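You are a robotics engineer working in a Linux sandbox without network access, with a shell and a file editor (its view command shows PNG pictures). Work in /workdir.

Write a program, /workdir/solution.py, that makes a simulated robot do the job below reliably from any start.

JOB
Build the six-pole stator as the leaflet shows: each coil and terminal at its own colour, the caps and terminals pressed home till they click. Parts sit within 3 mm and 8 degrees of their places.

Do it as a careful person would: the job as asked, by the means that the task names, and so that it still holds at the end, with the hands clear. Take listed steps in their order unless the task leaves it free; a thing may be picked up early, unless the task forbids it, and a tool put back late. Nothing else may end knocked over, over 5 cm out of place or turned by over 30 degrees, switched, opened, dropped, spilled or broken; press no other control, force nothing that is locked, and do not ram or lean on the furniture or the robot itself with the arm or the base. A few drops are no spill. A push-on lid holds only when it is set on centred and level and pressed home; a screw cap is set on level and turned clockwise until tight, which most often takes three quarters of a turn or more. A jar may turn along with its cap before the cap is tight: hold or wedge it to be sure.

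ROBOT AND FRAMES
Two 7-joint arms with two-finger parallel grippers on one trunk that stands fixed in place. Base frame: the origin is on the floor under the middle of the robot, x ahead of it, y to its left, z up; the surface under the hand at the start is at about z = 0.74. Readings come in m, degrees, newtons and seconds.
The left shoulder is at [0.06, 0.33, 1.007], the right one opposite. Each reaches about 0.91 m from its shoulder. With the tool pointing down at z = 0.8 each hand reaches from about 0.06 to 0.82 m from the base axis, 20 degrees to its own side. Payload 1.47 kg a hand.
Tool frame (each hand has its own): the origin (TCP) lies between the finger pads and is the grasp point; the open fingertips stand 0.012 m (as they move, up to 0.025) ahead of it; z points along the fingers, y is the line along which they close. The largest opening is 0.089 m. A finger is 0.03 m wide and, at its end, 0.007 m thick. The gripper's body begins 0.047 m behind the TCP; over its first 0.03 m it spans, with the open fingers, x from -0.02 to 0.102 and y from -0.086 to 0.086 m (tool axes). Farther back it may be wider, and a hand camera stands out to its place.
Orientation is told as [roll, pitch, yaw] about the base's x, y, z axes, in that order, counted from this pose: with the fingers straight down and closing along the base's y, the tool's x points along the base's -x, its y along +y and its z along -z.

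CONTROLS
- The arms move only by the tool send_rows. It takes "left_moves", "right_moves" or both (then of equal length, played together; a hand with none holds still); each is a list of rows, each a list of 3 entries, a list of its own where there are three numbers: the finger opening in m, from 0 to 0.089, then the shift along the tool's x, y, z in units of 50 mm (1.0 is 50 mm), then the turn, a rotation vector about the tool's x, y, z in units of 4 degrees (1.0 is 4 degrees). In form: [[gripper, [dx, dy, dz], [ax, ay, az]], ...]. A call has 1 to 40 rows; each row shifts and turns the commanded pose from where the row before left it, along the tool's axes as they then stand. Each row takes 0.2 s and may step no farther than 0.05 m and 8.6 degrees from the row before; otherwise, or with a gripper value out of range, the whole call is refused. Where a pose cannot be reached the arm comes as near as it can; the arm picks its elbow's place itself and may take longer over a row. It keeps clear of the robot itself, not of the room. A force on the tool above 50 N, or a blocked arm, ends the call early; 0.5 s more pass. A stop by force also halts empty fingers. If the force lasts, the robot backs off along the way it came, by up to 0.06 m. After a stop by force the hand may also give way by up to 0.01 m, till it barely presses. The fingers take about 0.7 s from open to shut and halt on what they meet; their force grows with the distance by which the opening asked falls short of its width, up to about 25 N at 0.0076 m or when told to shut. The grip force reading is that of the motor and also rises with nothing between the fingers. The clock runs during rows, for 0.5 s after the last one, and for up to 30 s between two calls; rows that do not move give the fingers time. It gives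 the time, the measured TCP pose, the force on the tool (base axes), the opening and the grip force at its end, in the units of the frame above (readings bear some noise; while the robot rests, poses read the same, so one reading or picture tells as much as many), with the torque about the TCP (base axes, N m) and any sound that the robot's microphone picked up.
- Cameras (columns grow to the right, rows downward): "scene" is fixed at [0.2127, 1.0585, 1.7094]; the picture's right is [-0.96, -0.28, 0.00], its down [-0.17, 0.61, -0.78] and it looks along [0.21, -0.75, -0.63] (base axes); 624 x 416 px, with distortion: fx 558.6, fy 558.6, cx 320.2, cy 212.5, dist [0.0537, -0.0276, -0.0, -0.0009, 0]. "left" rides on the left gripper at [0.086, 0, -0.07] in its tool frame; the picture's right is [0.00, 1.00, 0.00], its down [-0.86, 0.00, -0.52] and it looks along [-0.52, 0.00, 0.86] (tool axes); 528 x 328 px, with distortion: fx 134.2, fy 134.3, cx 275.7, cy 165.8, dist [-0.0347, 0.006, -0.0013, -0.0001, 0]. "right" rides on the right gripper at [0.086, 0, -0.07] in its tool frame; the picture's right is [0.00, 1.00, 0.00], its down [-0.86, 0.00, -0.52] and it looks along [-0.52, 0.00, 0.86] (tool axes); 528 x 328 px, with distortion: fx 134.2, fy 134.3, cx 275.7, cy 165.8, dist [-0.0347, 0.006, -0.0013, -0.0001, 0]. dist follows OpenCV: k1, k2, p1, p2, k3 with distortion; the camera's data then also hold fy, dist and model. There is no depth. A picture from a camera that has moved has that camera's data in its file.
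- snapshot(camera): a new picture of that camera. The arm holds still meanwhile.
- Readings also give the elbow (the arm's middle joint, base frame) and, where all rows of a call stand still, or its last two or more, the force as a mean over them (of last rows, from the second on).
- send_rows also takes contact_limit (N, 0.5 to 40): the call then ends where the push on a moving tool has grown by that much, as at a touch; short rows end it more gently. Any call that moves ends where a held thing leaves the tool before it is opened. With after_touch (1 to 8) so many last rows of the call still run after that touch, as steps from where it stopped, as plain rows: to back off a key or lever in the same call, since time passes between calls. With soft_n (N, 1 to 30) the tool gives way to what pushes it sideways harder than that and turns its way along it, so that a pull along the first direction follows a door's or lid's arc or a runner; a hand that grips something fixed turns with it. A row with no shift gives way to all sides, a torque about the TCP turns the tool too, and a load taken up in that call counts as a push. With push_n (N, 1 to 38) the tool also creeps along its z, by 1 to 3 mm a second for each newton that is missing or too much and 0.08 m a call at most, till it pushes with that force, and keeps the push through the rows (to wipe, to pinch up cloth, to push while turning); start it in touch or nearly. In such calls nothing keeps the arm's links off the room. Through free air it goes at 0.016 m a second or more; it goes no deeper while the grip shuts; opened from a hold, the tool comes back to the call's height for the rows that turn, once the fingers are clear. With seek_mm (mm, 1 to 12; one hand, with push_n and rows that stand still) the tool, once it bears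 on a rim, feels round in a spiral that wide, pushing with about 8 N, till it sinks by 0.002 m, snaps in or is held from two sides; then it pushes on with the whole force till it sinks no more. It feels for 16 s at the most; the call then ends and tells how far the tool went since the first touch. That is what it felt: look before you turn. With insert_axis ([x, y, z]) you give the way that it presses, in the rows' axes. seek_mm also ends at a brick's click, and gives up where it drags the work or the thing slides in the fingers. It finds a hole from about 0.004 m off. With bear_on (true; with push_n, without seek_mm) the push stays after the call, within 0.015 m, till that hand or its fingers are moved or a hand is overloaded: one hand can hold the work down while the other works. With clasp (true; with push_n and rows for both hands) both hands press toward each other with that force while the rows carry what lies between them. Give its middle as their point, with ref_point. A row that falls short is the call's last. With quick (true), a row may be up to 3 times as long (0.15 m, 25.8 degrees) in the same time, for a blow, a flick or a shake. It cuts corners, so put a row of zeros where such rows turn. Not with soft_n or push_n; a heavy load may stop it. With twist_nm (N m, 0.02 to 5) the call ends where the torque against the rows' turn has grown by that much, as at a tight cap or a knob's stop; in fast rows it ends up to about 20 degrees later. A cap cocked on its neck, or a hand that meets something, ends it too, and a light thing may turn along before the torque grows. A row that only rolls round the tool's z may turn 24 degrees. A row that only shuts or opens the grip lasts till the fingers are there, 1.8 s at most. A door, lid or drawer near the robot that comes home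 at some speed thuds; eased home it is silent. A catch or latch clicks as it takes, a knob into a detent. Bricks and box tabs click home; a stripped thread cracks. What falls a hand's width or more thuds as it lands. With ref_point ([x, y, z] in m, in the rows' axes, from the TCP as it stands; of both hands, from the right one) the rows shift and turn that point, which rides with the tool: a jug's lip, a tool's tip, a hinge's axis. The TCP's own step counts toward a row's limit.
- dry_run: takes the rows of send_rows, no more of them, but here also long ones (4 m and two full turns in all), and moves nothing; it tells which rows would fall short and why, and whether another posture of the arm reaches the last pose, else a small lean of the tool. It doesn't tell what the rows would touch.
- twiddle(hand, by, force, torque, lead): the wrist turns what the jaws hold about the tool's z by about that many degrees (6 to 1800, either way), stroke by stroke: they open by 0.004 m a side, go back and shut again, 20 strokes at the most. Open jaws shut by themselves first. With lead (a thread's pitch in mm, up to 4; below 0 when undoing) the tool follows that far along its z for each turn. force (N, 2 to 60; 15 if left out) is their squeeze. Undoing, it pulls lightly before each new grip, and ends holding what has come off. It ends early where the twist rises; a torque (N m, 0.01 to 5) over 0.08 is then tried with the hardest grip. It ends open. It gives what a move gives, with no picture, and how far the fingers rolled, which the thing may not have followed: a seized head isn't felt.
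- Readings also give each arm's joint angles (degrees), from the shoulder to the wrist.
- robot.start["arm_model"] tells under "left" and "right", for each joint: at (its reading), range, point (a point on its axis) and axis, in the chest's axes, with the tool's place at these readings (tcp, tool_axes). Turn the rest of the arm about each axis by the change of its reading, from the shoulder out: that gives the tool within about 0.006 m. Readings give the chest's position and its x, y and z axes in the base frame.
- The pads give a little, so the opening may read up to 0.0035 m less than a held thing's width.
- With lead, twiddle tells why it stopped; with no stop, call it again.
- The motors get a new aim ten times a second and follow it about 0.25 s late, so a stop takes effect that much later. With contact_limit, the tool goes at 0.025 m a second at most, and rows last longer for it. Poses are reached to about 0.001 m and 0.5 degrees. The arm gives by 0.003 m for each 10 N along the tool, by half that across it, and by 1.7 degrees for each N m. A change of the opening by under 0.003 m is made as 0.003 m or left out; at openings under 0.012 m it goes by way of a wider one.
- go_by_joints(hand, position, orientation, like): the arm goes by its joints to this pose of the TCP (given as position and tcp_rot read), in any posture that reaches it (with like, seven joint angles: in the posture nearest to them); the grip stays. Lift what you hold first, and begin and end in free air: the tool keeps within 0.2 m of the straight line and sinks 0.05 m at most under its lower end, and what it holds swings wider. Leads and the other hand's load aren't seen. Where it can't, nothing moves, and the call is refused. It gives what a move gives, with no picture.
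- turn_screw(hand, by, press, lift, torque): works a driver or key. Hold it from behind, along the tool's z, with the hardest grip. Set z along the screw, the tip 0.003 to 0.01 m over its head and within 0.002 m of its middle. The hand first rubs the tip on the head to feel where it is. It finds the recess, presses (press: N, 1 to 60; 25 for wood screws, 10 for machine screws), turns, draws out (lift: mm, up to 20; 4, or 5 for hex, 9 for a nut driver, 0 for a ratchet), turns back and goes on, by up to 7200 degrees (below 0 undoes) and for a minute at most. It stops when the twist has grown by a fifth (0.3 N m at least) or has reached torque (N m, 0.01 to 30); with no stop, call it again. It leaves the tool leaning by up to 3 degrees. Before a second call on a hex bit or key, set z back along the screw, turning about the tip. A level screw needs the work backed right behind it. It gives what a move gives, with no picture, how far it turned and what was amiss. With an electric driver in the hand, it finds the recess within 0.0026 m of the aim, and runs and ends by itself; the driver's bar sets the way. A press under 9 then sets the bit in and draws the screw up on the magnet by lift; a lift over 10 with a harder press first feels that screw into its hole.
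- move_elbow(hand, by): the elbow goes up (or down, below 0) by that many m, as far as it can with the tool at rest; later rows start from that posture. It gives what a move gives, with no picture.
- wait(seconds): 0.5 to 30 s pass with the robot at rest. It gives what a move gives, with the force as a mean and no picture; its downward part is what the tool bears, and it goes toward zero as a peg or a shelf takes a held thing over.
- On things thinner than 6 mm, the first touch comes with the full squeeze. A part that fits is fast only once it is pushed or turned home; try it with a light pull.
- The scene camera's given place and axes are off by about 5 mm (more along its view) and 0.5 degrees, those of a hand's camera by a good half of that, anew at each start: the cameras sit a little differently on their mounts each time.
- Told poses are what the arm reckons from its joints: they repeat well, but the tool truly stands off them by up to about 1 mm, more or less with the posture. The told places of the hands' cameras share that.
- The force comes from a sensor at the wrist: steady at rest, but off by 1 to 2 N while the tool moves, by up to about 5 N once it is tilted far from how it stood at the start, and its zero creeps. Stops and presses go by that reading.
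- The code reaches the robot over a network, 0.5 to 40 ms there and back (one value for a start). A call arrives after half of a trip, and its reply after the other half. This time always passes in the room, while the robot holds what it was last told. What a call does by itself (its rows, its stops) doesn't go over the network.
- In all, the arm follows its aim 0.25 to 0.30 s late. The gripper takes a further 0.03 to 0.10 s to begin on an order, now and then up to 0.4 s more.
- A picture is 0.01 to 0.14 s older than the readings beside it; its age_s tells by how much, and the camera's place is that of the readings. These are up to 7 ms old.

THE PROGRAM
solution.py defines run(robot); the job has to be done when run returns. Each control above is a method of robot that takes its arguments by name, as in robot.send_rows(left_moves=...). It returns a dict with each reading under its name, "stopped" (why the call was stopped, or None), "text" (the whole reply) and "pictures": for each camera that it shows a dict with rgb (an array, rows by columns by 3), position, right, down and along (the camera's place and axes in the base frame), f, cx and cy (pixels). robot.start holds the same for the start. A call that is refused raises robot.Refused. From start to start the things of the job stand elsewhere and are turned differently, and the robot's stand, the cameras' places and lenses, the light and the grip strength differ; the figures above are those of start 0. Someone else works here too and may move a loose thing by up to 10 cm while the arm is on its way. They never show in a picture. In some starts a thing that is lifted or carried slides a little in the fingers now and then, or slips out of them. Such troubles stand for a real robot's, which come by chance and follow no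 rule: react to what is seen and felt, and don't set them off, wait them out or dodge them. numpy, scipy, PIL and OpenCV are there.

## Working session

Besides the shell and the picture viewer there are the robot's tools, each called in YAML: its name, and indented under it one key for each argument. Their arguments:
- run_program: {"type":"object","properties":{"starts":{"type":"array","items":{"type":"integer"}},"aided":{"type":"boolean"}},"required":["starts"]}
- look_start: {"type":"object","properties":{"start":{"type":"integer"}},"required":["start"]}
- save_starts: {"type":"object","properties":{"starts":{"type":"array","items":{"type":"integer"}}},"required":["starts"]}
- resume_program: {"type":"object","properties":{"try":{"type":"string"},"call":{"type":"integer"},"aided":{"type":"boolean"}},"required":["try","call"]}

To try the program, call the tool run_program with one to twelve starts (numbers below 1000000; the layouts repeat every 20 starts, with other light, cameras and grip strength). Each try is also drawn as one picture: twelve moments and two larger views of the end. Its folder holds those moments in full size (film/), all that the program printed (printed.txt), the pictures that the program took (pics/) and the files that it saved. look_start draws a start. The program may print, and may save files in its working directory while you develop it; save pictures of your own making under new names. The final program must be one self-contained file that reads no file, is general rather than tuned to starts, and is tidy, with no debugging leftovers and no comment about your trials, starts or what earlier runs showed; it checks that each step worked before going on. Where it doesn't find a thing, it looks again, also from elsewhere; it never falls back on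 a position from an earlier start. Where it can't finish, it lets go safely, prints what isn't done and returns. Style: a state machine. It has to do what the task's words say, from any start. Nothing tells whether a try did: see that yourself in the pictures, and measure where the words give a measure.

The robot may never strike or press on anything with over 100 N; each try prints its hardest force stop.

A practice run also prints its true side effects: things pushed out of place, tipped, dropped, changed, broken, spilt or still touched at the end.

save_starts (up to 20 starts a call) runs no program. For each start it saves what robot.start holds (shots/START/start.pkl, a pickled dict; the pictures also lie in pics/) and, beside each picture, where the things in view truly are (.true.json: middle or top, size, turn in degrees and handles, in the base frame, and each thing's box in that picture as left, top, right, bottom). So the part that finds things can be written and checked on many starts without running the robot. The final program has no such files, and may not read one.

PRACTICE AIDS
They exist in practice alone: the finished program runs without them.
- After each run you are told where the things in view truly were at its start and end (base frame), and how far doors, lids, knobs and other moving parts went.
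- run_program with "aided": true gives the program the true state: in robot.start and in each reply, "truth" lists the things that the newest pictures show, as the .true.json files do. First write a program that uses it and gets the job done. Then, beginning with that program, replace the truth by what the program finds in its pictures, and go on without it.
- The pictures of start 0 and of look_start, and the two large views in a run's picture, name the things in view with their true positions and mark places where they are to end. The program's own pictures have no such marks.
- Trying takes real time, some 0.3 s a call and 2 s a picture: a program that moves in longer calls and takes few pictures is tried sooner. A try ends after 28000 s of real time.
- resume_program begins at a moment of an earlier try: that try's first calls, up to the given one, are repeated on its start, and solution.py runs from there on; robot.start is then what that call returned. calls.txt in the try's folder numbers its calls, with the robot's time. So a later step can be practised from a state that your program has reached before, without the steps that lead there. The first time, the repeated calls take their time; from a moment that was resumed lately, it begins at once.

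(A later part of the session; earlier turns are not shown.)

```bash
cd /workdir; cat dev/fit.py; cat dev/ba.py; cat dev/mont.py; cat dev/e3.py
```

```text
from geo import *
MM=1e-3
def box(x0,x1,y): return [(x0,-y),(x1,-y),(x1,y),(x0,y)]
def circle(r,c=(0,0),n=24,a0=0,a1=None):
    a=np.linspace(0,2*np.pi,n,endpoint=False) if a1 is None else np.radians(np.linspace(a0,a1,n))
    return np.c_[c[0]+r*np.cos(a),c[1]+r*np.sin(a)]
class Model:
    """solids: (outline,z0,z1[,top outline]); lines: (pts2d, z, closed)"""
    def __init__(s,solids=(),lines=(),gap=1.2,like=None,hidden=()):
        A,B,N1,N2,SH,ID=[],[],[],[],[],[]; s.planes=[]
        for k,so in enumerate(list(solids)+list(hidden)):
            o=np.array(so[0],float); t=np.array(so[3],float) if len(so)>3 else o; n=len(o)
            lo=np.c_[o,np.full(n,so[1])]; hi=np.c_[t,np.full(n,so[2])]
            side=np.cross(np.roll(lo,-1,0)-lo,hi-lo); side/=np.linalg.norm(side,axis=1)[:,None]
            up=np.tile([0,0,1.],(n,1))
            s.planes.append(np.r_[np.c_[side,-(side*lo).sum(1)*MM],[[0,0,1,-so[2]*MM],[0,0,-1,so[1]*MM]]])
            if k>=len(solids): continue
            A+=[lo,hi,lo]; B+=[np.roll(lo,-1,0),np.roll(hi,-1,0),hi]; N1+=[side]*3; N2+=[-up,up,np.roll(side,1,0)]; ID+=[k]*(3*n)
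        for k,(pts,z,closed) in enumerate(lines):
            p=np.c_[pts,np.full(len(pts),z)]; a,b=(p,np.roll(p,-1,0)) if closed else (p[:-1],p[1:])
            up=np.tile([0,0,1.],(len(a),1)); A+=[a];B+=[b];N1+=[up];N2+=[up]; ID+=[100+k]*len(a)
        A,B,N1,N2=(np.concatenate(v) for v in (A,B,N1,N2)); ID=np.array(ID)
        L=np.linalg.norm(B-A,axis=1)
        if like is None:
            e,t=[],[]
            for i,l in enumerate(L):
                m=max(1,int((l-1.6)/gap)+1); e+=[i]*m; t+=list(0.5+(np.arange(m)-(m-1)/2)*gap/l)
            s.e=np.array(e); s.t=np.array(t)
        else: s.e,s.t=like.e,like.t
        e=s.e; s.P=(A[e]+(B-A)[e]*s.t[:,None])*MM; s.T=((B-A)/L[:,None])[e]; s.N1=N1[e]; s.N2=N2[e]; s.id=ID[e]
        s.sharp=((s.N1*s.N2).sum(1)<0.9)|(s.id>=100)
    def visible(s,eye):
        d=eye-s.P; d/=np.linalg.norm(d,axis=1)[:,None]
        f1=(s.N1*d).sum(1)>0; f2=(s.N2*d).sum(1)>0
        ok=(f1!=f2)|(f1&f2&s.sharp)
        i=np.flatnonzero(ok); ok[i]=~s.blocked(s.P[i]+d[i]*0.0003,eye)
        return ok,f1!=f2
    def blocked(s,P,eye):
        out=np.zeros(len(P),bool); D=eye-P
        for pl in s.planes:
            a=P@pl[:,:3].T+pl[:,3]+2e-5; b=D@pl[:,:3].T
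            with np.errstate(divide='ignore',invalid='ignore'): t=-a/b
            t0=np.where(b<0,t,0).max(1).clip(0); t1=np.where(b>0,t,1).min(1)
            out|=t0<t1
        return out
def pose(x,y,z,yaw): return np.array([x,y,z]),Rot.from_euler('z',yaw).as_matrix()
def measure(cam,model,p,R,reach=2.0,mask=None):
    """edge points matched: index, uv found, normal, strength"""
    ok,sil=model.visible((cam.p-p)@R); i=np.flatnonzero(ok)
    W=model.P[i]@R.T+p; uv=cam.proj(W); t=cam.proj(W+model.T[i]@R.T*1e-3)-uv
    ln=np.linalg.norm(t,axis=1); t/=ln[:,None]+1e-9; n=np.c_[-t[:,1],t[:,0]]
    h,w=cam.rgb.shape[:2]; k=(uv[:,0]>4)&(uv[:,0]<w-5)&(uv[:,1]>4)&(uv[:,1]<h-5)&(ln>0.2)
    if mask is not None: k&=~mask[uv[:,1].round().astype(int).clip(0,h-1),uv[:,0].round().astype(int).clip(0,w-1)]
    i,uv,t,n,ln=i[k],uv[k],t[k],n[k],ln[k]
    if not len(i): return i,uv,n,np.zeros(0),uv
    s=np.arange(-reach-0.75,reach+0.76,0.25)
    img=cam.rgb.astype(np.float32); prof=0
    for o in (-0.5,0.5):
        q=(uv[:,None]+s[None,:,None]*n[:,None]+o*t[:,None]).astype(np.float32)
        prof=prof+cv2.remap(img,q[...,0],q[...,1],cv2.INTER_CUBIC)/2
    g=np.linalg.norm(prof[:,4:]-prof[:,:-4],axis=2); sg=s[2:-2]
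    pk=(g[:,1:-1]>=g[:,:-2])&(g[:,1:-1]>g[:,2:])
    sc=np.where(pk,g[:,1:-1]*np.exp(-0.5*(sg[1:-1]/(0.6*reach))**2),0); j=sc.argmax(1)+1; r=np.arange(len(i))
    a,b,c=g[r,j-1],g[r,j],g[r,j+1]; off=sg[j]+0.25*0.5*(a-c)/np.minimum(a-2*b+c,-1e-6)
    st=np.where(sc.max(1)>0,b,0)
    wt=np.clip((st-8)/25,0,1)*np.sqrt(np.minimum(ln,1))
    return i,uv+n*np.where(wt>0,off,0)[:,None],n,wt,uv
def overlay(cam,items,scale=6,pad=12,mask=None):
    pts=[]
    for model,p,R in items:
        i,f,n,w,uv=measure(cam,model,p,R,1.5,mask); pts.append((uv,w))
    a=np.concatenate([u for u,w in pts]); lo=np.maximum(a.min(0)-pad,0).astype(int); hi=(a.max(0)+pad).astype(int)
    im=cv2.resize(cam.rgb[lo[1]:hi[1],lo[0]:hi[0]],None,fx=scale,fy=scale,interpolation=cv2.INTER_CUBIC)
    for uv,w in pts:
        for q,ww in zip(uv,w):
            cv2.circle(im,tuple(((q-lo+0.5)*scale-0.5).round().astype(int).tolist()),1,(0,255,0) if ww>0.3 else (255,0,255),-1)
    return im[::-1,::-1].copy()
def rot2(pts,deg):
    a=np.radians(deg); return np.array(pts)@np.array([[np.cos(a),np.sin(a)],[-np.sin(a),np.cos(a)]])
DIM=dict(
 coil=dict(tx=8,ty=10,top=68,fo=11.5,fi=10,fy=17,fz=54,sx=16.5,sy0=14.2,sy1=15.3,sz0=6,sz1=47,dx=19.5,dy0=4.5,dy1=7.2,dz0=6,dz1=47),
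 wedge=dict(tx=7,ty=4,top=67.5,z=54,x0=-11,y0=3.7,x1=6.5,y1=13.6,x2=9.3,y2=9),
 house=dict(z=52,m0=68.5,m1=82,ma=8.7,ro=82,ri=73.5,yz=52,fl=58.5,g0=5.4,g1=7.8,gx=67.3,hr=28,hz=4,sr=78,sa=110,pr=5,pz=74,qr=2.5,qz=89),
 ring=dict(z=10,sr=52,sa=30,so=8,sz=14,er=78,ea=110,eo=8,eh=3.2,ez=6,c1=47,c2=52.5,c3=58,cw=1.6),
 cap=dict(r=7.5,z=12.5,r2=6,z2=15),
)
def build(name,d,like=None):
    g=type('D',(),d)
    if name=='coil':
        return Model([(box(-g.tx,g.tx,g.ty),g.fz-1,g.top),(box(g.fi,g.fo,g.fy),0,g.fz),(box(-g.fo,-g.fi,g.fy),0,g.fz),
          ([(-g.sx,-g.sy0),(-g.fo,-g.sy1),(-g.fo,g.sy1),(-g.sx,g.sy0)],g.sz0,g.sz1),([(g.fo,-g.dy0),(g.dx,-g.dy1),(g.dx,g.dy1),(g.fo,g.dy0)],g.dz0,g.dz1)],
          hidden=[(box(-g.fi,g.fi,15.5),4,g.fz-4),(box(-g.fi,g.fi,12),1,g.fz-0.5)],like=like)
    if name=='wedge':
        return Model([(box(-g.tx,g.tx,g.ty),g.z,g.top),([(g.x0,-g.y0),(g.x1,-g.y1),(g.x2,-g.y2),(g.x2,g.y2),(g.x1,g.y1),(g.x0,g.y0)],0,g.z)],like=like)
    if name=='cap':
        return Model([(circle(g.r),0,g.z),(circle(g.r),g.z,g.z2,circle(g.r2))],like=like)
    if name=='house':
        lines=[];sol=[]
        for k in range(6):
            a=30+60*k
            lines.append((np.r_[circle(g.m0,n=5,a0=a-g.ma,a1=a+g.ma),circle(g.m1,n=5,a0=a+g.ma,a1=a-g.ma)],g.z,True))
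            lines.append((circle(g.ro,n=10,a0=a+11,a1=a+49),g.z,False))
            lines.append((circle(g.ri,n=10,a0=a+11,a1=a+49),g.z,False))
            for sg in (1,-1):
                lines.append((rot2([(g.gx,sg*g.g1),(g.fl,sg*g.g0),(g.fl,sg*15)],a),g.yz,False))
        lines.append((circle(g.hr,n=48),g.hz,True))
        for a in (0,g.sa,-g.sa):
            c=rot2([g.sr,0],a); sol+=[(circle(g.pr,c),g.z,g.pz),(circle(g.qr,c),g.pz,g.qz)]
        return Model(sol,lines,like=like,gap=2)
    if name=='ring':
        lines=[(circle(c+w,n=60,a0=-130,a1=130),g.z,False) for c in (g.c1,g.c2,g.c3) for w in (-g.cw,g.cw)];sol=[]
        for a in (-g.sa,0,g.sa):
            c=rot2([g.sr,0],180+a); sol.append((circle(g.so,c),g.z,g.sz))
        for a in (0,g.ea,-g.ea):
            lines.append((rot2(np.r_[[(62,-g.eo)],circle(g.eo,(g.er,0),9,-90,90),[(62,g.eo)]],a),g.ez,False))
            lines.append((rot2(circle(g.eh,(g.er,0),12),a),g.ez,True))
        return Model(sol,lines,like=like,gap=2)
import sys; sys.path.insert(0,'/workdir/dev')
from fit import *
from mont import mont
np.set_printoptions(precision=2,suppress=True,linewidth=170)
def ba(S,objs,corr,dims,free,iters=(3,2.5,2,1.5,1.5,1.2),masks=None,sig_view=(0.4e-3,np.radians(0.08))):
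    """objs: list of dict(name,pose(x,y,z,yaw),sig,views)"""
    views=sorted({v for o in objs for v in o['views']})
    dv={v:np.zeros(6) for v in views}
    for o in objs: o['p0']=np.array(o['pose'],float); o['pose']=o['p0'].copy()
    keys=[(n,k) for n in free for k in free[n]]
    d0={k:dims[k[0]][k[1]] for k in keys}
    def cam(v,c=None,d=None):
        h=S[v]['cam']; return Cam(S[v]['pic'],(corr[h] if c is None else c)+(dv[v] if d is None else d))
    for reach in iters:
        M={n:build(n,dims[n]) for n in {o['name'] for o in objs}}
        dM={k:(build(k[0],{**dims[k[0]],k[1]:dims[k[0]][k[1]]+0.01},M[k[0]]).P-M[k[0]].P)/0.01 for k in keys if k[0] in M}
        n=12+len(keys)+4*len(objs)+6*len(views); o_d=12; o_o=12+len(keys); o_v=o_o+4*len(objs)
        JJ=[];rr=[];ww=[];tag=[]
        for oi,o in enumerate(objs):
            m=M[o['name']]; p,R=pose(*o['pose'])
            for v in o['views']:
                c=cam(v); i,f,nn,w,uv=measure(c,m,p,R,reach,None if masks is None else masks[v])
                if len(i)<5: continue
                W=m.P[i]@R.T+p; r=((uv-f)*nn).sum(1)
                G=np.stack([((c.proj(W+e*1e-5)-uv)*nn).sum(1)/1e-5 for e in np.eye(3)],1)
                J=np.zeros((len(i),n)); Gc=G@c.R; Q=(W-c.p)@c.R
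                Jc=np.c_[-Gc,np.cross(Gc,Q)]
                h=0 if S[v]['cam']=='left' else 6; J[:,h:h+6]=Jc; vi=o_v+6*views.index(v); J[:,vi:vi+6]=Jc
                J[:,o_o+4*oi:o_o+4*oi+3]=G; J[:,o_o+4*oi+3]=np.cross(W-p,G)[:,2]
                for ki,k in enumerate(keys):
                    if k[0]==o['name']: J[:,o_d+ki]=(G*(dM[k][i]@R.T)).sum(1)
                JJ.append(J);rr.append(r);ww.append(w);tag.append(np.full(len(i),oi))
        J=np.concatenate(JJ); r=np.concatenate(rr); w=np.concatenate(ww); tag=np.concatenate(tag)
        pr=np.r_[corr['left'],corr['right'],[dims[k[0]][k[1]]-d0[k] for k in keys],np.concatenate([o['pose']-o['p0'] for o in objs]),np.concatenate([dv[v] for v in views])]
        sg=np.r_[np.tile([3e-3]*3+[np.radians(0.3)]*3,2),np.full(len(keys),2.0),np.concatenate([o['sig'] for o in objs]),np.tile([sig_view[0]]*3+[sig_view[1]]*3,len(views))]
        dx=np.zeros(n)
        for k in range(6):
            e=r+J@dx; W=w/(1+(e/(0.25*reach))**2)/0.6**2
            A=(J.T*W)@J+np.diag(1/sg**2); dx=-np.linalg.solve(A,(J.T*W)@r+pr/sg**2)
        corr['left']=corr['left']+dx[:6]; corr['right']=corr['right']+dx[6:12]
        for ki,k in enumerate(keys): dims[k[0]][k[1]]+=dx[o_d+ki]
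        for oi,o in enumerate(objs): o['pose']=o['pose']+dx[o_o+4*oi:o_o+4*oi+4]
        for vi,v in enumerate(views): dv[v]=dv[v]+dx[o_v+6*vi:o_v+6*vi+6]
        e=r+J@dx; print(reach,len(r),[round(float(np.median(abs(e[(tag==oi)&(w>0.3)]))),2) for oi in range(len(objs)) if (tag==oi).any()])
    sd=np.sqrt(np.diag(np.linalg.inv(A)))
    for j,h in enumerate(corr): print(h,corr[h][:3]*1e3,np.degrees(corr[h][3:]),'+-',sd[6*j:6*j+3]*1e3,np.degrees(sd[6*j+3:6*j+6]))
    for nme in free: print(nme,{k:round(float(v),2) for k,v in dims[nme].items()})
    for o in objs: print(o['name'],o['pose'][:3]*1e3,round(np.degrees(o['pose'][3]),2),'d',(o['pose']-o['p0'])[:3]*1e3)
    return dv,cam
if __name__=='__main__':
    S=pickle.load(open('/workdir/runs/004_start1/shots.pkl','rb'))
    corr=dict(left=np.r_[np.array([1.77,-2.1,4.4])*1e-3,np.radians([0.13,0.0,-0.2])],right=np.r_[np.array([0.13,-3.4,-0.6])*1e-3,np.radians([-0.2,0.05,-0.45])])
    r=np.radians; sg=[.01,.01,1e-5,0.1]
    objs=[dict(name='house',pose=(0.4696,-0.030,0.74,0),sig=sg,views=list(range(9))+list(range(24,33))),
      dict(name='coil',pose=(0.299+0.0015*np.cos(r(29)),0.354+0.0015*np.sin(r(29)),0.74,r(-151)),sig=sg,views=range(9,15)),
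      dict(name='coil',pose=(0.438+0.0015*np.cos(r(56)),0.111+0.0015*np.sin(r(56)),0.74,r(-124)),sig=sg,views=[0,2,3,4,5,7,8,24,25,26,27,28,30]),
      dict(name='wedge',pose=(0.643-0.0008,0.364+0.002,0.74,r(112)),sig=sg,views=range(15,24)),
      dict(name='ring',pose=(0.494,-0.230,0.74,r(-10)),sig=sg,views=[33,34,35,36,39]),
      dict(name='cap',pose=(0.391,-0.388,0.74,0),sig=[.001,.001,1e-5,1e-5],views=[42,43,44,45]),
      dict(name='cap',pose=(0.444,-0.391,0.74,0),sig=[.001,.001,1e-5,1e-5],views=[42,43,44,45,33,34]),
      ]
    free={n:[k for k in DIM[n]] for n in DIM}
    free['coil'].remove('top'); free['ring'].remove('sz'); free['wedge'].remove('top')
    dv,cam=ba(S,objs,corr,DIM,free)
    for v in dv: print(v,cam(v).R@dv[v][:3]*1e3,np.degrees(cam(v).R@dv[v][3:]))
    M={n:build(n,DIM[n]) for n in DIM}
    ov=lambda oi,v,sc:overlay(cam(v),[(M[objs[oi]['name']],*pose(*objs[oi]['pose']))],sc,6)
    mont([ov(1,v,7) for v in (9,10,11,12,14)]+[ov(3,v,7) for v in (15,18,20)],'/tmp/a.png',1,4)
    mont([ov(0,3,5),ov(4,34,5)],'/tmp/b.png',1,2)
    pickle.dump((corr,DIM,dv,objs),open('/workdir/dev/ba4.pkl','wb'))
import sys
from PIL import Image, ImageDraw
def mont(files,out,scale=2,cols=2,rot=False,crop=None):
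    ims=[]
    for f in files:
        im=Image.open(f).convert('RGB') if isinstance(f,str) else Image.fromarray(f)
        if crop: im=im.crop(crop)
        if rot: im=im.rotate(180)
        im=im.resize((int(im.width*scale),int(im.height*scale)),Image.BICUBIC)
        if isinstance(f,str): ImageDraw.Draw(im).text((4,4),f.split('/')[-1],fill=(255,255,0))
        ims.append(im)
    w=max(i.width for i in ims);h=max(i.height for i in ims)
    W=Image.new('RGB',(w*min(cols,len(ims)),h*((len(ims)+cols-1)//cols)))
    for i,im in enumerate(ims): W.paste(im,(w*(i%cols),h*(i//cols)))
    W.save(out)
if __name__=='__main__':
    mont(sys.argv[5:],sys.argv[1],float(sys.argv[2]),int(sys.argv[3]),int(sys.argv[4]))
def run(robot):
    x=X(robot); h='right'
    def show(tag):
        L=x.last; print(tag,L['time'],np.round(np.array(L[h+'_position'])*1e3,1),L[h+'_tcp_rot'],L[h+'_contact_force'],L[h+'_width'],L[h+'_finger_force'],L['stopped'],L[h+'_joint angles'])
    def step(d,a=(0,0,0),n=1,pad=0,**kw):
        x.last=robot.send_rows(right_moves=[[x.grip[h],list(np.array(d)/50/n),list(np.array(a)/4/n)]]*n+[[x.grip[h],[0,0,0],[0,0,0]]]*pad,**kw); show(f'step {d} {a}')
    x.go(h,[0.62,-0.33,0.85],[0,0,0]); show('go')
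    for i in range(3): step([0,0,0])
    x.last=robot.wait(seconds=1); show('wait')
    for i in range(5): step([0.3,0,0])
    for i in range(5): step([-0.3,0,0])
    for i in range(4): step([0,0.3,0])
    for i in range(4): step([0,-0.3,0])
    for i in range(2): step([0,0,10]); step([0,0,-10])
    step([0,0,10],pad=3); step([0,0,-10],pad=3)
    for i in range(3): step([0,0,0],[0.2,0,0])
    for i in range(3): step([0,0,0],[0,0,0.3])
    for g in (0.089,0.06,0.04,0.03,0.02,0.012,0.0):
        x.grip[h]=g
        x.go(h,[0.62,-0.33,0.775],[0,0,0]); step([0,0,0],pad=2); x.snap(h,'F')
        step([0,0,30],n=15,contact_limit=3)
        if g==0.089: print(x.last['text'])
        x.last=robot.wait(seconds=0.5); show('wait')
        x.go(h,[0.62,-0.33,0.775],[0,0,0])
    step([0,0,20],n=4,contact_limit=3); step([0,0,0],n=5,push_n=20); print(x.last['text'])
    step([0,0,0])
    x.go(h,[0.62,-0.33,0.80],[0,0,0])
    r=robot.dry_run(right_moves=[[0.05,[-4,0,0],[0,0,0]],[0.05,[0,0,0],[0,0,-30]]]); print(r)
    r=robot.dry_run(right_moves=[[0.05,[-1,0,0],[0,0,0]],[0.05,[0,0,0],[0,0,30]]]); print(r)
    r=robot.dry_run(right_moves=[[0.05,[0,0,0],[0,0,-30]]]); print(r)
    x.last=robot.go_by_joints(hand='right',position=[0.5,-0.3,0.9],orientation=[0,0,120]); print(x.last['text'])
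    x.last=robot.move_elbow(hand='right',by=0.1); print(x.last['text'])
    x.save()
```

View /workdir/start0/pics/000_scene.png

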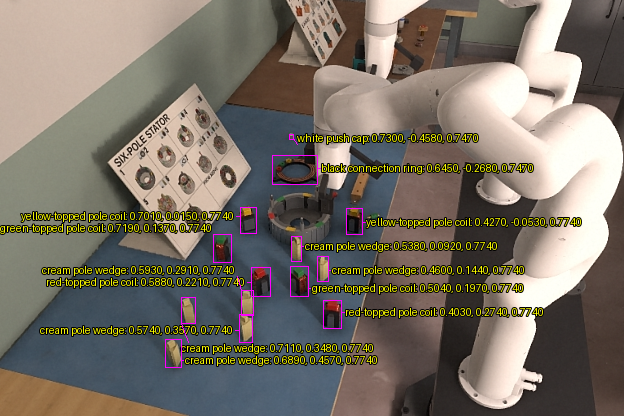

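```bash
cd /workdir; ls runs/004_start1 runs/004_start1/pics | head -40; ls shots/1 shots/1/pics; python3 -c "
import pickle,numpy as np
s=pickle.load(open('shots/1/start.pkl','rb'))
print(s.keys())
import pprint
pprint.pprint(s['arm_model'],width=200)
c,D,dv,o=pickle.load(open('dev/ba4.pkl','rb'))
for k in D: print(k,{a:round(float(b),2) for a,b in D[k].items()})
print(c)
"; python3 -c "
import json
t=json.load(open('/workdir/shots/1/pics/000_scene.true.json'))
for x in (t if isinstance(t,list) else t.get('things',t)): print(x)
"
```

```text
runs/004_start1:
calls.txt
film
film.png
pics
printed.txt
shots.pkl
solution.py

runs/004_start1/pics:
000_left.json
000_left.png
000_right.json
000_right.png
000_scene.json
000_scene.png
006_left.json
006_left.png
009_left.json
009_left.png
013_left.json
013_left.png
016_left.json
016_left.png
020_left.json
020_left.png
024_left.json
024_left.png
027_left.json
027_left.png
031_left.json
031_left.png
035_left.json
035_left.png
041_left.json
041_left.png
044_left.json
044_left.png
048_left.json
048_left.png
shots/1:
pics
start.pkl

shots/1/pics:
000_left.json
000_left.png
000_left.true.json
000_right.json
000_right.png
000_right.true.json
000_scene.json
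000_scene.png
000_scene.true.json
dict_keys(['stopped', 'text', 'time', 'left_position', 'left_tcp_rot', 'left_contact_force', 'left_wrist_torque', 'left_width', 'left_finger_force', 'left_joint angles', 'left_elbow', 'right_position', 'right_tcp_rot', 'right_contact_force', 'right_wrist_torque', 'right_width', 'right_finger_force', 'right_joint angles', 'right_elbow', 'chest position', 'chest axes', 'pictures', 'arm_model'])
{'left': {'at': [41.1, -9.22, -13.07, 119.22, -2.21, 69.75, -151.03],
          'axis': [[0.0, 0.0, -1.0], [0.6574, 0.7536, 0.0], [0.1208, -0.1054, -0.9871], [0.4721, 0.8808, -0.0363], [-0.8211, 0.4543, 0.3456], [0.4841, 0.875, -0.0001], [-0.0005, 0.0004, 1.0]],
          'point': [[0.06, 0.33, 0.0], [0.06, 0.33, 0.0], [0.0246, 0.3609, 0.2892], [0.0705, 0.3366, 0.2974], [0.3765, 0.1707, 0.2517], [0.3765, 0.1707, 0.2517], [0.4431, 0.1339, 0.1548]],
          'range': [[-175.0, 175.0], [-116.0, 118.0], [-175.0, 175.0], [-3.0, 181.0], [-175.0, 175.0], [-95.0, 178.0], [-175.0, 175.0]],
          'slides': [False, False, False, False, False, False, False],
          'tcp': [0.4432, 0.1338, 0.005],
          'tool_axes': [[-1.0, -0.0002, -0.0005], [-0.0002, 1.0, -0.0004], [0.0005, -0.0004, -1.0]]},
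 'right': {'at': [74.28, -41.02, -41.89, 124.15, -26.1, 88.94, -139.37],
           'axis': [[0.0, 0.0, 1.0], [-0.9626, 0.271, 0.0], [-0.1779, -0.6317, 0.7545], [-0.58, 0.6867, 0.4382], [0.7578, 0.6523, -0.0192], [-0.6524, 0.7579, -0.0019], [0.0007, -0.0019, -1.0]],
           'point': [[0.06, -0.33, 0.0], [0.06, -0.33, 0.0], [0.0079, -0.5151, 0.2211], [0.0496, -0.4962, 0.2467], [0.3323, -0.2977, 0.3098], [0.3323, -0.2977, 0.3098], [0.39, -0.2483, 0.2127]],
           'range': [[-175.0, 175.0], [-116.0, 118.0], [-175.0, 175.0], [-3.0, 181.0], [-175.0, 175.0], [-95.0, 178.0], [-175.0, 175.0]],
           'slides': [False, False, False, False, False, False, False],
           'tcp': [0.3901, -0.2486, 0.0629],
           'tool_axes': [[-1.0, -0.0016, -0.0007], [-0.0016, 1.0, -0.0019], [0.0007, -0.0019, -1.0]]}}
coil {'tx': 7.88, 'ty': 9.73, 'top': 68.0, 'fo': 11.46, 'fi': 9.91, 'fy': 17.1, 'fz': 54.4, 'sx': 17.01, 'sy0': 13.99, 'sy1': 17.14, 'sz0': 11.17, 'sz1': 45.09, 'dx': 19.91, 'dy0': 4.57, 'dy1': 7.67, 'dz0': 11.83, 'dz1': 45.16}
wedge {'tx': 6.92, 'ty': 3.75, 'top': 67.5, 'z': 54.01, 'x0': -11.19, 'y0': 3.75, 'x1': 6.25, 'y1': 13.83, 'x2': 9.0, 'y2': 9.23}
house {'z': 51.23, 'm0': 67.75, 'm1': 82.4, 'ma': 8.99, 'ro': 82.26, 'ri': 73.39, 'yz': 51.17, 'fl': 59.13, 'g0': 4.92, 'g1': 7.86, 'gx': 67.28, 'hr': 27.92, 'hz': 5.75, 'sr': 76.28, 'sa': 112.02, 'pr': 5.5, 'pz': 74.55, 'qr': 2.53, 'qz': 90.42}
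ring {'z': 9.44, 'sr': 52.86, 'sa': 30.04, 'so': 8.67, 'sz': 14.0, 'er': 75.85, 'ea': 111.98, 'eo': 8.23, 'eh': 3.24, 'ez': 9.01, 'c1': 47.38, 'c2': 52.87, 'c3': 58.38, 'cw': 1.39}
cap {'r': 7.56, 'z': 13.06, 'r2': 5.63, 'z2': 15.2}
{'left': array([ 0.00177773, -0.00254779,  0.00452905, -0.00256314,  0.00149015,
       -0.0043786 ]), 'right': array([ 0.00027778, -0.00281888, -0.00092038, -0.00279456,  0.00293324,
       -0.01098543])}
{'name': 'yellow-topped pole coil', 'centre': [0.292, 0.081, 0.774], 'size': [0.037, 0.034, 0.068], 'yaw': 46.0, 'tilt': 0, 'foot_top_z': [0.74, 0.808], 'box': [281, 245, 299, 264]}
{'name': 'green-topped pole coil', 'centre': [0.371, 0.246, 0.774], 'size': [0.037, 0.034, 0.068], 'yaw': 108.0, 'tilt': 0, 'foot_top_z': [0.74, 0.808], 'box': [217, 213, 235, 232]}
{'name': 'red-topped pole coil', 'centre': [0.299, 0.354, 0.774], 'size': [0.037, 0.034, 0.068], 'yaw': -151.0, 'tilt': 0, 'foot_top_z': [0.74, 0.808], 'box': [175, 241, 192, 259]}
{'name': 'yellow-topped pole coil', 'centre': [0.438, 0.111, 0.774], 'size': [0.037, 0.034, 0.068], 'yaw': -124.0, 'tilt': 0, 'foot_top_z': [0.74, 0.808], 'box': [270, 188, 288, 208]}
{'name': 'green-topped pole coil', 'centre': [0.339, 0.16, 0.774], 'size': [0.037, 0.034, 0.068], 'yaw': 13.0, 'tilt': 0, 'foot_top_z': [0.74, 0.808], 'box': [251, 226, 267, 245]}
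{'name': 'red-topped pole coil', 'centre': [0.439, 0.353, 0.774], 'size': [0.037, 0.034, 0.068], 'yaw': 53.0, 'tilt': 0, 'foot_top_z': [0.74, 0.808], 'box': [177, 187, 197, 208]}
{'name': 'cream pole wedge', 'centre': [0.48, 0.204, 0.774], 'size': [0.02, 0.027, 0.068], 'yaw': 137.0, 'tilt': 0, 'foot_top_z': [0.74, 0.807], 'box': [240, 179, 249, 191]}
{'name': 'cream pole wedge', 'centre': [0.289, -0.079, 0.774], 'size': [0.02, 0.027, 0.068], 'yaw': -19.0, 'tilt': 0, 'foot_top_z': [0.74, 0.807], 'box': [348, 249, 359, 261]}
{'name': 'cream pole wedge', 'centre': [0.342, 0.025, 0.774], 'size': [0.02, 0.027, 0.068], 'yaw': 80.0, 'tilt': 0, 'foot_top_z': [0.74, 0.807], 'box': [307, 227, 316, 241]}
{'name': 'cream pole wedge', 'centre': [0.643, 0.364, 0.774], 'size': [0.02, 0.027, 0.068], 'yaw': 112.0, 'tilt': 0, 'foot_top_z': [0.74, 0.807], 'box': [180, 117, 189, 123]}
{'name': 'cream pole wedge', 'centre': [0.494, 0.154, 0.774], 'size': [0.02, 0.027, 0.068], 'yaw': 27.0, 'tilt': 0, 'foot_top_z': [0.74, 0.807], 'box': [257, 171, 268, 185]}
{'name': 'cream pole wedge', 'centre': [0.622, 0.088, 0.774], 'size': [0.02, 0.027, 0.068], 'yaw': -127.0, 'tilt': 0, 'foot_top_z': [0.74, 0.807], 'box': [286, 125, 296, 142]}
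{'name': 'black connection ring', 'centre': [0.506, -0.232, 0.747], 'size': [0.157, 0.144, 0.014], 'yaw': -100.0, 'tilt': 0, 'foot_top_z': [0.74, 0.754], 'box': [377, 151, 436, 204]}
{'name': 'white push cap', 'centre': [0.444, -0.391, 0.747], 'size': [0.015, 0.015, 0.015], 'yaw': 79.0, 'tilt': 0, 'foot_top_z': [0.74, 0.755], 'box': [467, 197, 474, 204]}
{'name': 'white push cap', 'centre': [0.391, -0.388, 0.747], 'size': [0.015, 0.015, 0.015], 'yaw': 162.0, 'tilt': 0, 'foot_top_z': [0.74, 0.755], 'box': [467, 217, 474, 223]}
{'name': 'white push cap', 'centre': [0.522, -0.358, 0.747], 'size': [0.015, 0.015, 0.015], 'yaw': -175.0, 'tilt': 0, 'foot_top_z': [0.74, 0.755]}
```

```bash
mkdir -p /workdir/src && cd /workdir && cat > src/a_head.py <<'EOF'
"""Builds the six-pole stator: coils, wedges, ring, caps and terminals, in the leaflet's order."""
import itertools
from collections import namedtuple

import cv2
import numpy as np
from scipy import ndimage
from scipy.spatial.transform import Rotation

MM = 1e-3
UP = np.array([0.0, 0.0, 1.0])


# ------------------------------------------------------------------ poses (4 x 4 matrices)

def shift(x=0.0, y=0.0, z=0.0):
    pose = np.eye(4)
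    pose[:3, 3] = x, y, z
    return pose


def spin(vector):
    """The turn by a rotation vector in radians."""
    pose = np.eye(4)
    pose[:3, :3] = cv2.Rodrigues(np.asarray(vector, float))[0]
    return pose


def turn(axis, degrees):
    return spin(np.eye(3)['xyz'.index(axis)] * np.radians(degrees))


def rotvec(pose):
    return Rotation.from_matrix(pose[:3, :3]).as_rotvec()


def inverse(pose):
    back = np.eye(4)
    back[:3, :3] = pose[:3, :3].T
    back[:3, 3] = -pose[:3, :3].T @ pose[:3, 3]
    return back


def apply(pose, points):
    return np.asarray(points) @ pose[:3, :3].T + pose[:3, 3]


def raised(pose, by):
    return shift(z=by) @ pose


def at_height(pose, z):
    return raised(pose, z - pose[2, 3])


def heading(vector):
    return np.degrees(np.arctan2(vector[1], vector[0]))


def wrapped(degrees):
    return (degrees + 180) % 360 - 180


def apart(a, b):
    """Distance in m and angle in degrees between two poses."""
    return np.linalg.norm(a[:3, 3] - b[:3, 3]), np.degrees(np.linalg.norm(rotvec(inverse(a) @ b)))


def between(a, b, share):
    pose = a @ spin(rotvec(inverse(a) @ b) * share)
    pose[:3, 3] = a[:3, 3] + (b[:3, 3] - a[:3, 3]) * share
    return pose


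DOWN = turn('y', 180)


def tool_pose(position, angles):
    pose = shift(*position)
    pose[:3, :3] = Rotation.from_euler('xyz', angles, degrees=True).as_matrix()
    return pose @ DOWN


def tool_angles(pose):
    return Rotation.from_matrix((pose @ DOWN)[:3, :3]).as_euler('xyz', degrees=True)

EOF
cat > dev/kin.py <<'EOF'
import sys,pickle,json,time
exec(open('/workdir/src/a_head.py').read())
np.set_printoptions(precision=1,suppress=True,linewidth=170)
class Chain:
    def __init__(self,start,side):
        m=start['arm_model'][side]
        chest=shift(*start['chest position']); chest[:3,:3]=np.array(start['chest axes']).T
        self.at=np.radians(m['at']); self.axes=np.array(m['axis'])@chest[:3,:3].T; self.points=apply(chest,m['point'])
        self.axes/=np.linalg.norm(self.axes,axis=1)[:,None]
        self.range=np.radians(m['range'])
        self.tool=tool_pose(start[side+'_position'],start[side+'_tcp_rot'])
    def forward(self,q):
        T=np.eye(4); ax=[];pt=[]
        for a,p,d in zip(self.axes,self.points,q-self.at):
            ax.append(T[:3,:3]@a); pt.append(apply(T,p))
            S=spin(a*d); S[:3,3]=p-S[:3,:3]@p; T=T@S
        return T@self.tool,np.array(ax),np.array(pt)
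if __name__=='__main__':
    for st in (0,1,5):
        s=pickle.load(open(f'/workdir/shots/{st}/start.pkl','rb'))
        for side in('left','right'):
            c=Chain(s,side); T,ax,pt=c.forward(np.zeros(7))
            print(side,s[side+'_joint angles']); print(T[:3]*[1,1,1,1e3]); print(np.c_[ax,pt*1e3])
    S=pickle.load(open('/workdir/runs/004_start1/shots.pkl','rb')); s=pickle.load(open(f'/workdir/shots/1/start.pkl','rb'))
    for x in S:
        h=x['cam'];L=x['last']; c=Chain(s,h); T=c.forward(np.radians(L[h+'_joint angles']))[0]
        print(h,np.array(L[h+'_position'])*1e3,L[h+'_tcp_rot'],L[h+'_joint angles'],(T[:3,3]-L[h+'_position'])*1e3)
EOF
python3 dev/kin.py
```

```text
left [39.9, -9.9, -12.7, 122.5, -2.3, 67.2, -151.8]
[[  -1.    -0.     0.   -40.8]
 [   0.    -1.    -0.   330.1]
 [   0.    -0.     1.  1889.6]]
[[   0.     0.    -1.    60.2  330.1 1007.1]
 [   0.     1.     0.    60.2  330.1 1007.1]
 [  -0.    -0.    -1.    60.2  330.1 1300.1]
 [   0.     1.    -0.   112.7  330.1 1300.1]
 [  -0.    -0.    -1.    35.2  330.1 1642.5]
 [   0.     1.    -0.    35.2  330.1 1642.5]
 [  -0.     0.    -1.   -40.8  330.2 1739.5]]
right [80.1, -31.6, -45.7, 117.4, -22.0, 86.0, -139.3]
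[[  -1.    -0.     0.   -41.3]
 [   0.    -1.    -0.  -330. ]
 [   0.    -0.     1.  1889.6]]
[[   0.     0.     1.    60.  -329.9 1007.1]
 [   0.     1.     0.    60.  -329.9 1007.1]
 [  -0.    -0.     1.    60.  -329.9 1300.1]
 [   0.     1.     0.   112.5 -329.9 1300.1]
 [  -0.    -0.     1.    34.9 -329.9 1642.5]
 [   0.     1.     0.    34.9 -329.9 1642.5]
 [  -0.    -0.     1.   -41.1 -329.9 1739.5]]
left [41.1, -9.2, -13.1, 119.2, -2.2, 69.7, -151.0]
[[  -1.    -0.    -0.   -40.9]
 [   0.    -1.    -0.   330.1]
 [  -0.    -0.     1.  1889.1]]
[[   0.     0.    -1.    59.9  330.  1007. ]
 [   0.     1.     0.    59.9  330.  1007. ]
 [   0.    -0.    -1.    59.8  330.  1300. ]
 [   0.     1.    -0.   112.4  330.  1300. ]
 [   0.    -0.    -1.    34.9  330.  1642.4]
 [   0.     1.    -0.    34.9  330.  1642.4]
 [   0.    -0.    -1.   -41.1  330.1 1739.3]]
right [74.3, -41.0, -41.9, 124.1, -26.1, 88.9, -139.4]
[[  -1.    -0.    -0.   -41.3]
 [   0.    -1.    -0.  -330.1]
 [  -0.    -0.     1.  1889.2]]
[[   0.     0.     1.    59.7 -330.  1007. ]
 [   0.     1.     0.    59.7 -330.  1007. ]
 [   0.     0.     1.    59.8 -330.  1300. ]
 [   0.     1.    -0.   112.2 -330.  1300. ]
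 [   0.     0.     1.    34.7 -330.  1642.5]
 [   0.     1.    -0.    34.7 -330.  1642.5]
 [   0.     0.     1.   -41.3 -330.  1739.5]]
left [67.2, -21.6, -45.6, 114.7, -15.5, 81.2, -153.9]
[[  -1.    -0.    -0.   -41. ]
 [   0.    -1.     0.   329.7]
 [  -0.     0.     1.  1889.3]]
[[   0.     0.    -1.    60.1  329.9 1007. ]
 [   0.     1.     0.    60.1  329.9 1007. ]
 [   0.    -0.    -1.    60.   329.9 1300. ]
 [   0.     1.     0.   112.6  329.8 1300. ]
 [  -0.     0.    -1.    35.   329.9 1642.5]
 [   0.     1.     0.    35.   329.9 1642.5]
 [   0.     0.    -1.   -41.   329.9 1739.5]]
right [82.9, -21.9, -50.5, 120.8, -17.4, 74.3, -140.6]
[[  -1.     0.    -0.   -41. ]
 [  -0.    -1.    -0.  -330.3]
 [  -0.    -0.     1.  1889.3]]
[[   0.     0.     1.    59.9 -330.1 1007. ]
 [   0.     1.     0.    59.9 -330.1 1007. ]
 [   0.     0.     1.    59.9 -330.1 1300. ]
 [   0.     1.     0.   112.4 -330.1 1300. ]
 [  -0.    -0.     1.    34.8 -330.1 1642.5]
 [   0.     1.     0.    34.8 -330.1 1642.5]
 [  -0.    -0.     1.   -41.2 -330.1 1739.5]]
left [517.2  -0.4 874.9] [0.0, 0.0, 0.0] [41.7, 23.3, -6.7, 102.1, 3.2, 54.8, -146.3] [ 0.   0.4 -0.4]
left [498.1  34.7 875. ] [-0.3, 0.1, 60.0] [49.7, 17.4, -17.0, 111.5, 6.5, 51.7, -90.6] [ 0.2 -0.1  0. ]
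left [457.5  34.3 874.6] [-0.2, -0.3, 120.0] [57.8, 12.2, -21.9, 118.9, 5.5, 50.1, -27.3] [-0.4 -0.3 -0.1]
left [438.5   0.1 875.2] [-0.1, -0.3, -179.8] [68.4, 14.1, -28.9, 117.1, 8.9, 51.1, 34.8] [0.1 0.2 0.7]
left [457.6 -34.8 875.7] [0.2, -0.1, -120.0] [75.3, 22.7, -36.5, 108.2, 16.5, 54.2, 91.1] [-0.1  0.  -0.4]
left [498.  -34.6 874.8] [0.0, 0.0, -60.1] [77.9, 32.4, -45.9, 99.4, 26.5, 59.6, 142.6] [-0.  -0.2 -0.1]
left [476.8 -30.2 949.6] [0.1, -0.3, -89.8] [78.6, 21.2, -44.1, 99.1, 16.2, 65.9, 120.0] [ 0.3 -0.   0.4]
left [453.4  15.4 949.8] [-0.1, 0.0, 150.1] [65.5, 8.2, -28.2, 111.0, 4.3, 61.8, 5.6] [-0.5  0.1  0.4]
left [503.8  14.5 949.8] [0.2, -0.1, 29.8] [54.8, 16.1, -21.8, 100.7, 6.4, 64.5, -119.2] [0.2 0.  0.1]
left [298.7 353.8 830.8] [0.2, 0.0, 29.0] [21.9, -39.6, -34.0, 171.0, -29.2, 47.4, -135.8] [0.4 0.3 0.3]
left [299.6 354.  829.6] [0.0, -0.1, 74.2] [14.0, -36.7, -24.6, 171.7, -21.1, 44.4, -96.6] [-0.1  0.3 -0.1]
left [299.6 354.3 830.5] [0.1, -0.2, 118.6] [6.3, -35.3, -15.1, 171.9, -12.8, 43.4, -58.1] [-0.6  0.2 -0.2]
left [299.  354.8 830.5] [0.3, -0.1, -150.8] [-9.5, -34.9, 4.3, 172.3, 4.1, 42.5, 20.2] [ 0.1 -0.2  0.3]
left [298.6 353.1 830.4] [0.4, -0.2, -61.2] [-24.7, -37.5, 24.1, 172.1, 20.9, 44.4, 98.6] [ 0.3 -0.1  0.2]
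left [338.3 284.9 829.5] [-0.1, 0.1, -60.7] [-21.6, -27.0, 34.8, 164.0, 23.2, 41.2, 111.6] [-0.2 -0.3 -0.1]
left [642.6 364.4 830.7] [0.3, 0.3, -67.8] [-23.5, 32.6, 23.9, 98.6, -16.5, 52.2, 119.5] [-0.3 -0.3 -0.6]
left [642.7 364.  829.8] [0.1, -0.3, -158.1] [-37.0, 38.1, 41.0, 97.3, -29.0, 56.0, 36.6] [-0.3 -0.  -0.2]
left [642.7 364.6 828.9] [-0.1, -0.1, 112.1] [-47.1, 45.8, 55.8, 96.5, -42.7, 61.3, -45.5] [-0.   0.2  0.6]
left [642.8 363.5 830.7] [0.0, -0.1, 66.9] [-50.6, 50.5, 62.4, 95.8, -49.0, 65.2, -87.4] [-0.3 -0.2 -0.4]
left [643.2 364.  830.5] [-0.2, 0.1, 21.9] [-53.2, 55.4, 68.0, 95.0, -54.6, 69.0, -130.0] [ 0.1 -0.6 -0.3]
left [716.6 394.4 829.7] [-0.2, 0.0, 21.9] [-40.4, 64.3, 63.2, 69.8, -55.6, 76.6, -139.0] [-0.2  0.7 -0.6]
left [643.5 363.9 784.9] [0.3, -0.1, 22.0] [-51.8, 59.3, 64.9, 95.7, -59.1, 65.7, -127.9] [0.2 0.  0.5]
left [643.3 363.9 784.6] [0.1, -0.2, 112.2] [-45.7, 50.6, 53.5, 96.8, -47.3, 58.1, -43.0] [-0.2  0.3 -0.2]
left [644.1 364.  784.3] [0.2, -0.2, -158.2] [-36.0, 42.9, 39.2, 97.9, -33.1, 51.6, 38.9] [-0.6  0.6 -0.1]
right [517.9  -0.2 875.3] [0.0, -0.2, 0.3] [167.4, -38.8, -120.0, 100.1, -37.4, 63.5, -120.6] [-0.4  0.1 -0.2]
right [497.1 -34.1 875.1] [0.0, -0.1, -60.0] [161.0, -30.3, -119.5, 110.0, -31.3, 58.1, -64.4] [-0.4 -0.2  0.3]
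right [458.1 -35.3 874.9] [0.0, 0.0, -120.2] [157.6, -23.2, -116.5, 118.1, -25.9, 54.0, -4.7] [ 0.1 -0.4  0.5]
right [437.5   0.3 875.4] [0.0, 0.0, -179.8] [162.6, -25.4, -116.1, 116.5, -28.0, 55.1, 60.8] [-0.2 -0.4 -0. ]
right [458.1  34.4 875.4] [0.2, -0.1, 119.8] [169.2, -35.2, -117.2, 106.4, -35.6, 61.2, 126.4] [-0.5 -0.5 -0.2]
right [494.4  33.7 875. ] [0.2, -0.1, 65.2] [175.5, -35.8, -125.8, 99.7, -32.4, 61.6, 175.4] [ 0.3 -0.1  0.3]
right [477.8  29.6 950.2] [-0.3, 0.0, 90.2] [168.0, -31.1, -114.5, 97.9, -30.2, 70.6, 150.6] [-0.6  0.3  0.4]
right [452.2 -15.6 949.8] [0.0, -0.1, -150.0] [147.5, -45.8, -88.6, 107.9, -46.9, 78.7, 41.5] [-0.2 -0.8 -0.3]
right [504.6 -14.5 950. ] [-0.1, 0.2, -30.2] [155.3, -64.5, -82.9, 95.5, -63.6, 94.1, -76.5] [-0.7  0.3  0.1]
right [ 535.8 -233.   809.6] [-0.3, 0.2, 0.0] [121.2, -81.7, -87.0, 117.5, -81.2, 89.2, -121.2] [ 0.1 -0.3 -0.1]
right [ 505.9 -261.5  809.7] [-0.2, 0.0, -90.0] [112.5, -76.9, -87.9, 125.3, -77.9, 84.2, -32.6] [-0.   0.1 -0.2]
right [ 476.7 -231.9  809.8] [0.1, 0.0, -179.8] [112.9, -68.7, -89.5, 130.6, -73.3, 76.8, 61.5] [-0.1 -0.5  0.1]
right [ 505.8 -202.   809.7] [0.0, -0.1, 89.8] [122.1, -59.7, -96.1, 123.8, -66.7, 69.0, 150.1] [-0.4 -0.3  0. ]
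right [ 309.2 -240.4  819.9] [0.2, -0.1, 180.0] [88.8, -76.2, -74.1, 161.8, -70.7, 81.9, 71.2] [-0.4 -0.1  0.2]
right [ 330.6 -260.4  819.9] [-0.1, 0.1, -90.0] [89.6, -86.8, -76.3, 158.4, -75.9, 92.0, -21.3] [-0.1 -0.1 -0.2]
right [ 350.  -239.4  819.8] [0.0, 0.1, -0.2] [98.8, -92.4, -77.3, 153.6, -79.5, 97.8, -106.9] [-0.5  0.1 -0.2]
right [ 304.3 -169.9  819.8] [-0.1, 0.1, 0.2] [111.8, -89.9, -76.9, 155.9, -77.9, 95.3, -91.9] [-0.1 -0.3  0. ]
right [ 285.2 -170.4  765.4] [0.3, -0.2, -0.3] [109.0, -90.6, -88.9, 160.8, -89.3, 90.6, -90.0] [-0.7  0.1 -0.1]
right [ 391.1 -387.7  765.6] [-0.2, -0.2, -0.2] [75.9, -94.7, -88.3, 149.1, -91.3, 94.9, -134.9] [-0.1  0.2  0.2]
right [ 391.1 -387.7  765.6] [-0.2, -0.2, -0.2] [75.9, -94.7, -88.3, 149.1, -91.3, 94.9, -134.9] [-0.1  0.2  0.2]
right [ 391.1 -387.7  765.6] [-0.2, -0.2, -0.2] [75.9, -94.7, -88.3, 149.1, -91.3, 94.9, -134.9] [-0.1  0.2  0.2]
right [ 391.1 -387.7  765.6] [-0.2, -0.2, -0.2] [75.9, -94.7, -88.3, 149.1, -91.3, 94.9, -134.9] [-0.1  0.2  0.2]
right [ 391.5 -387.6  850. ] [0.2, 0.1, -0.2] [78.8, -91.9, -72.8, 145.8, -76.5, 101.1, -134.1] [-0.3  0.1 -0.1]
right [ 391.5 -387.6  850. ] [0.2, 0.1, -0.2] [78.8, -91.9, -72.8, 145.8, -76.5, 101.1, -134.1] [-0.3  0.1 -0.1]
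```

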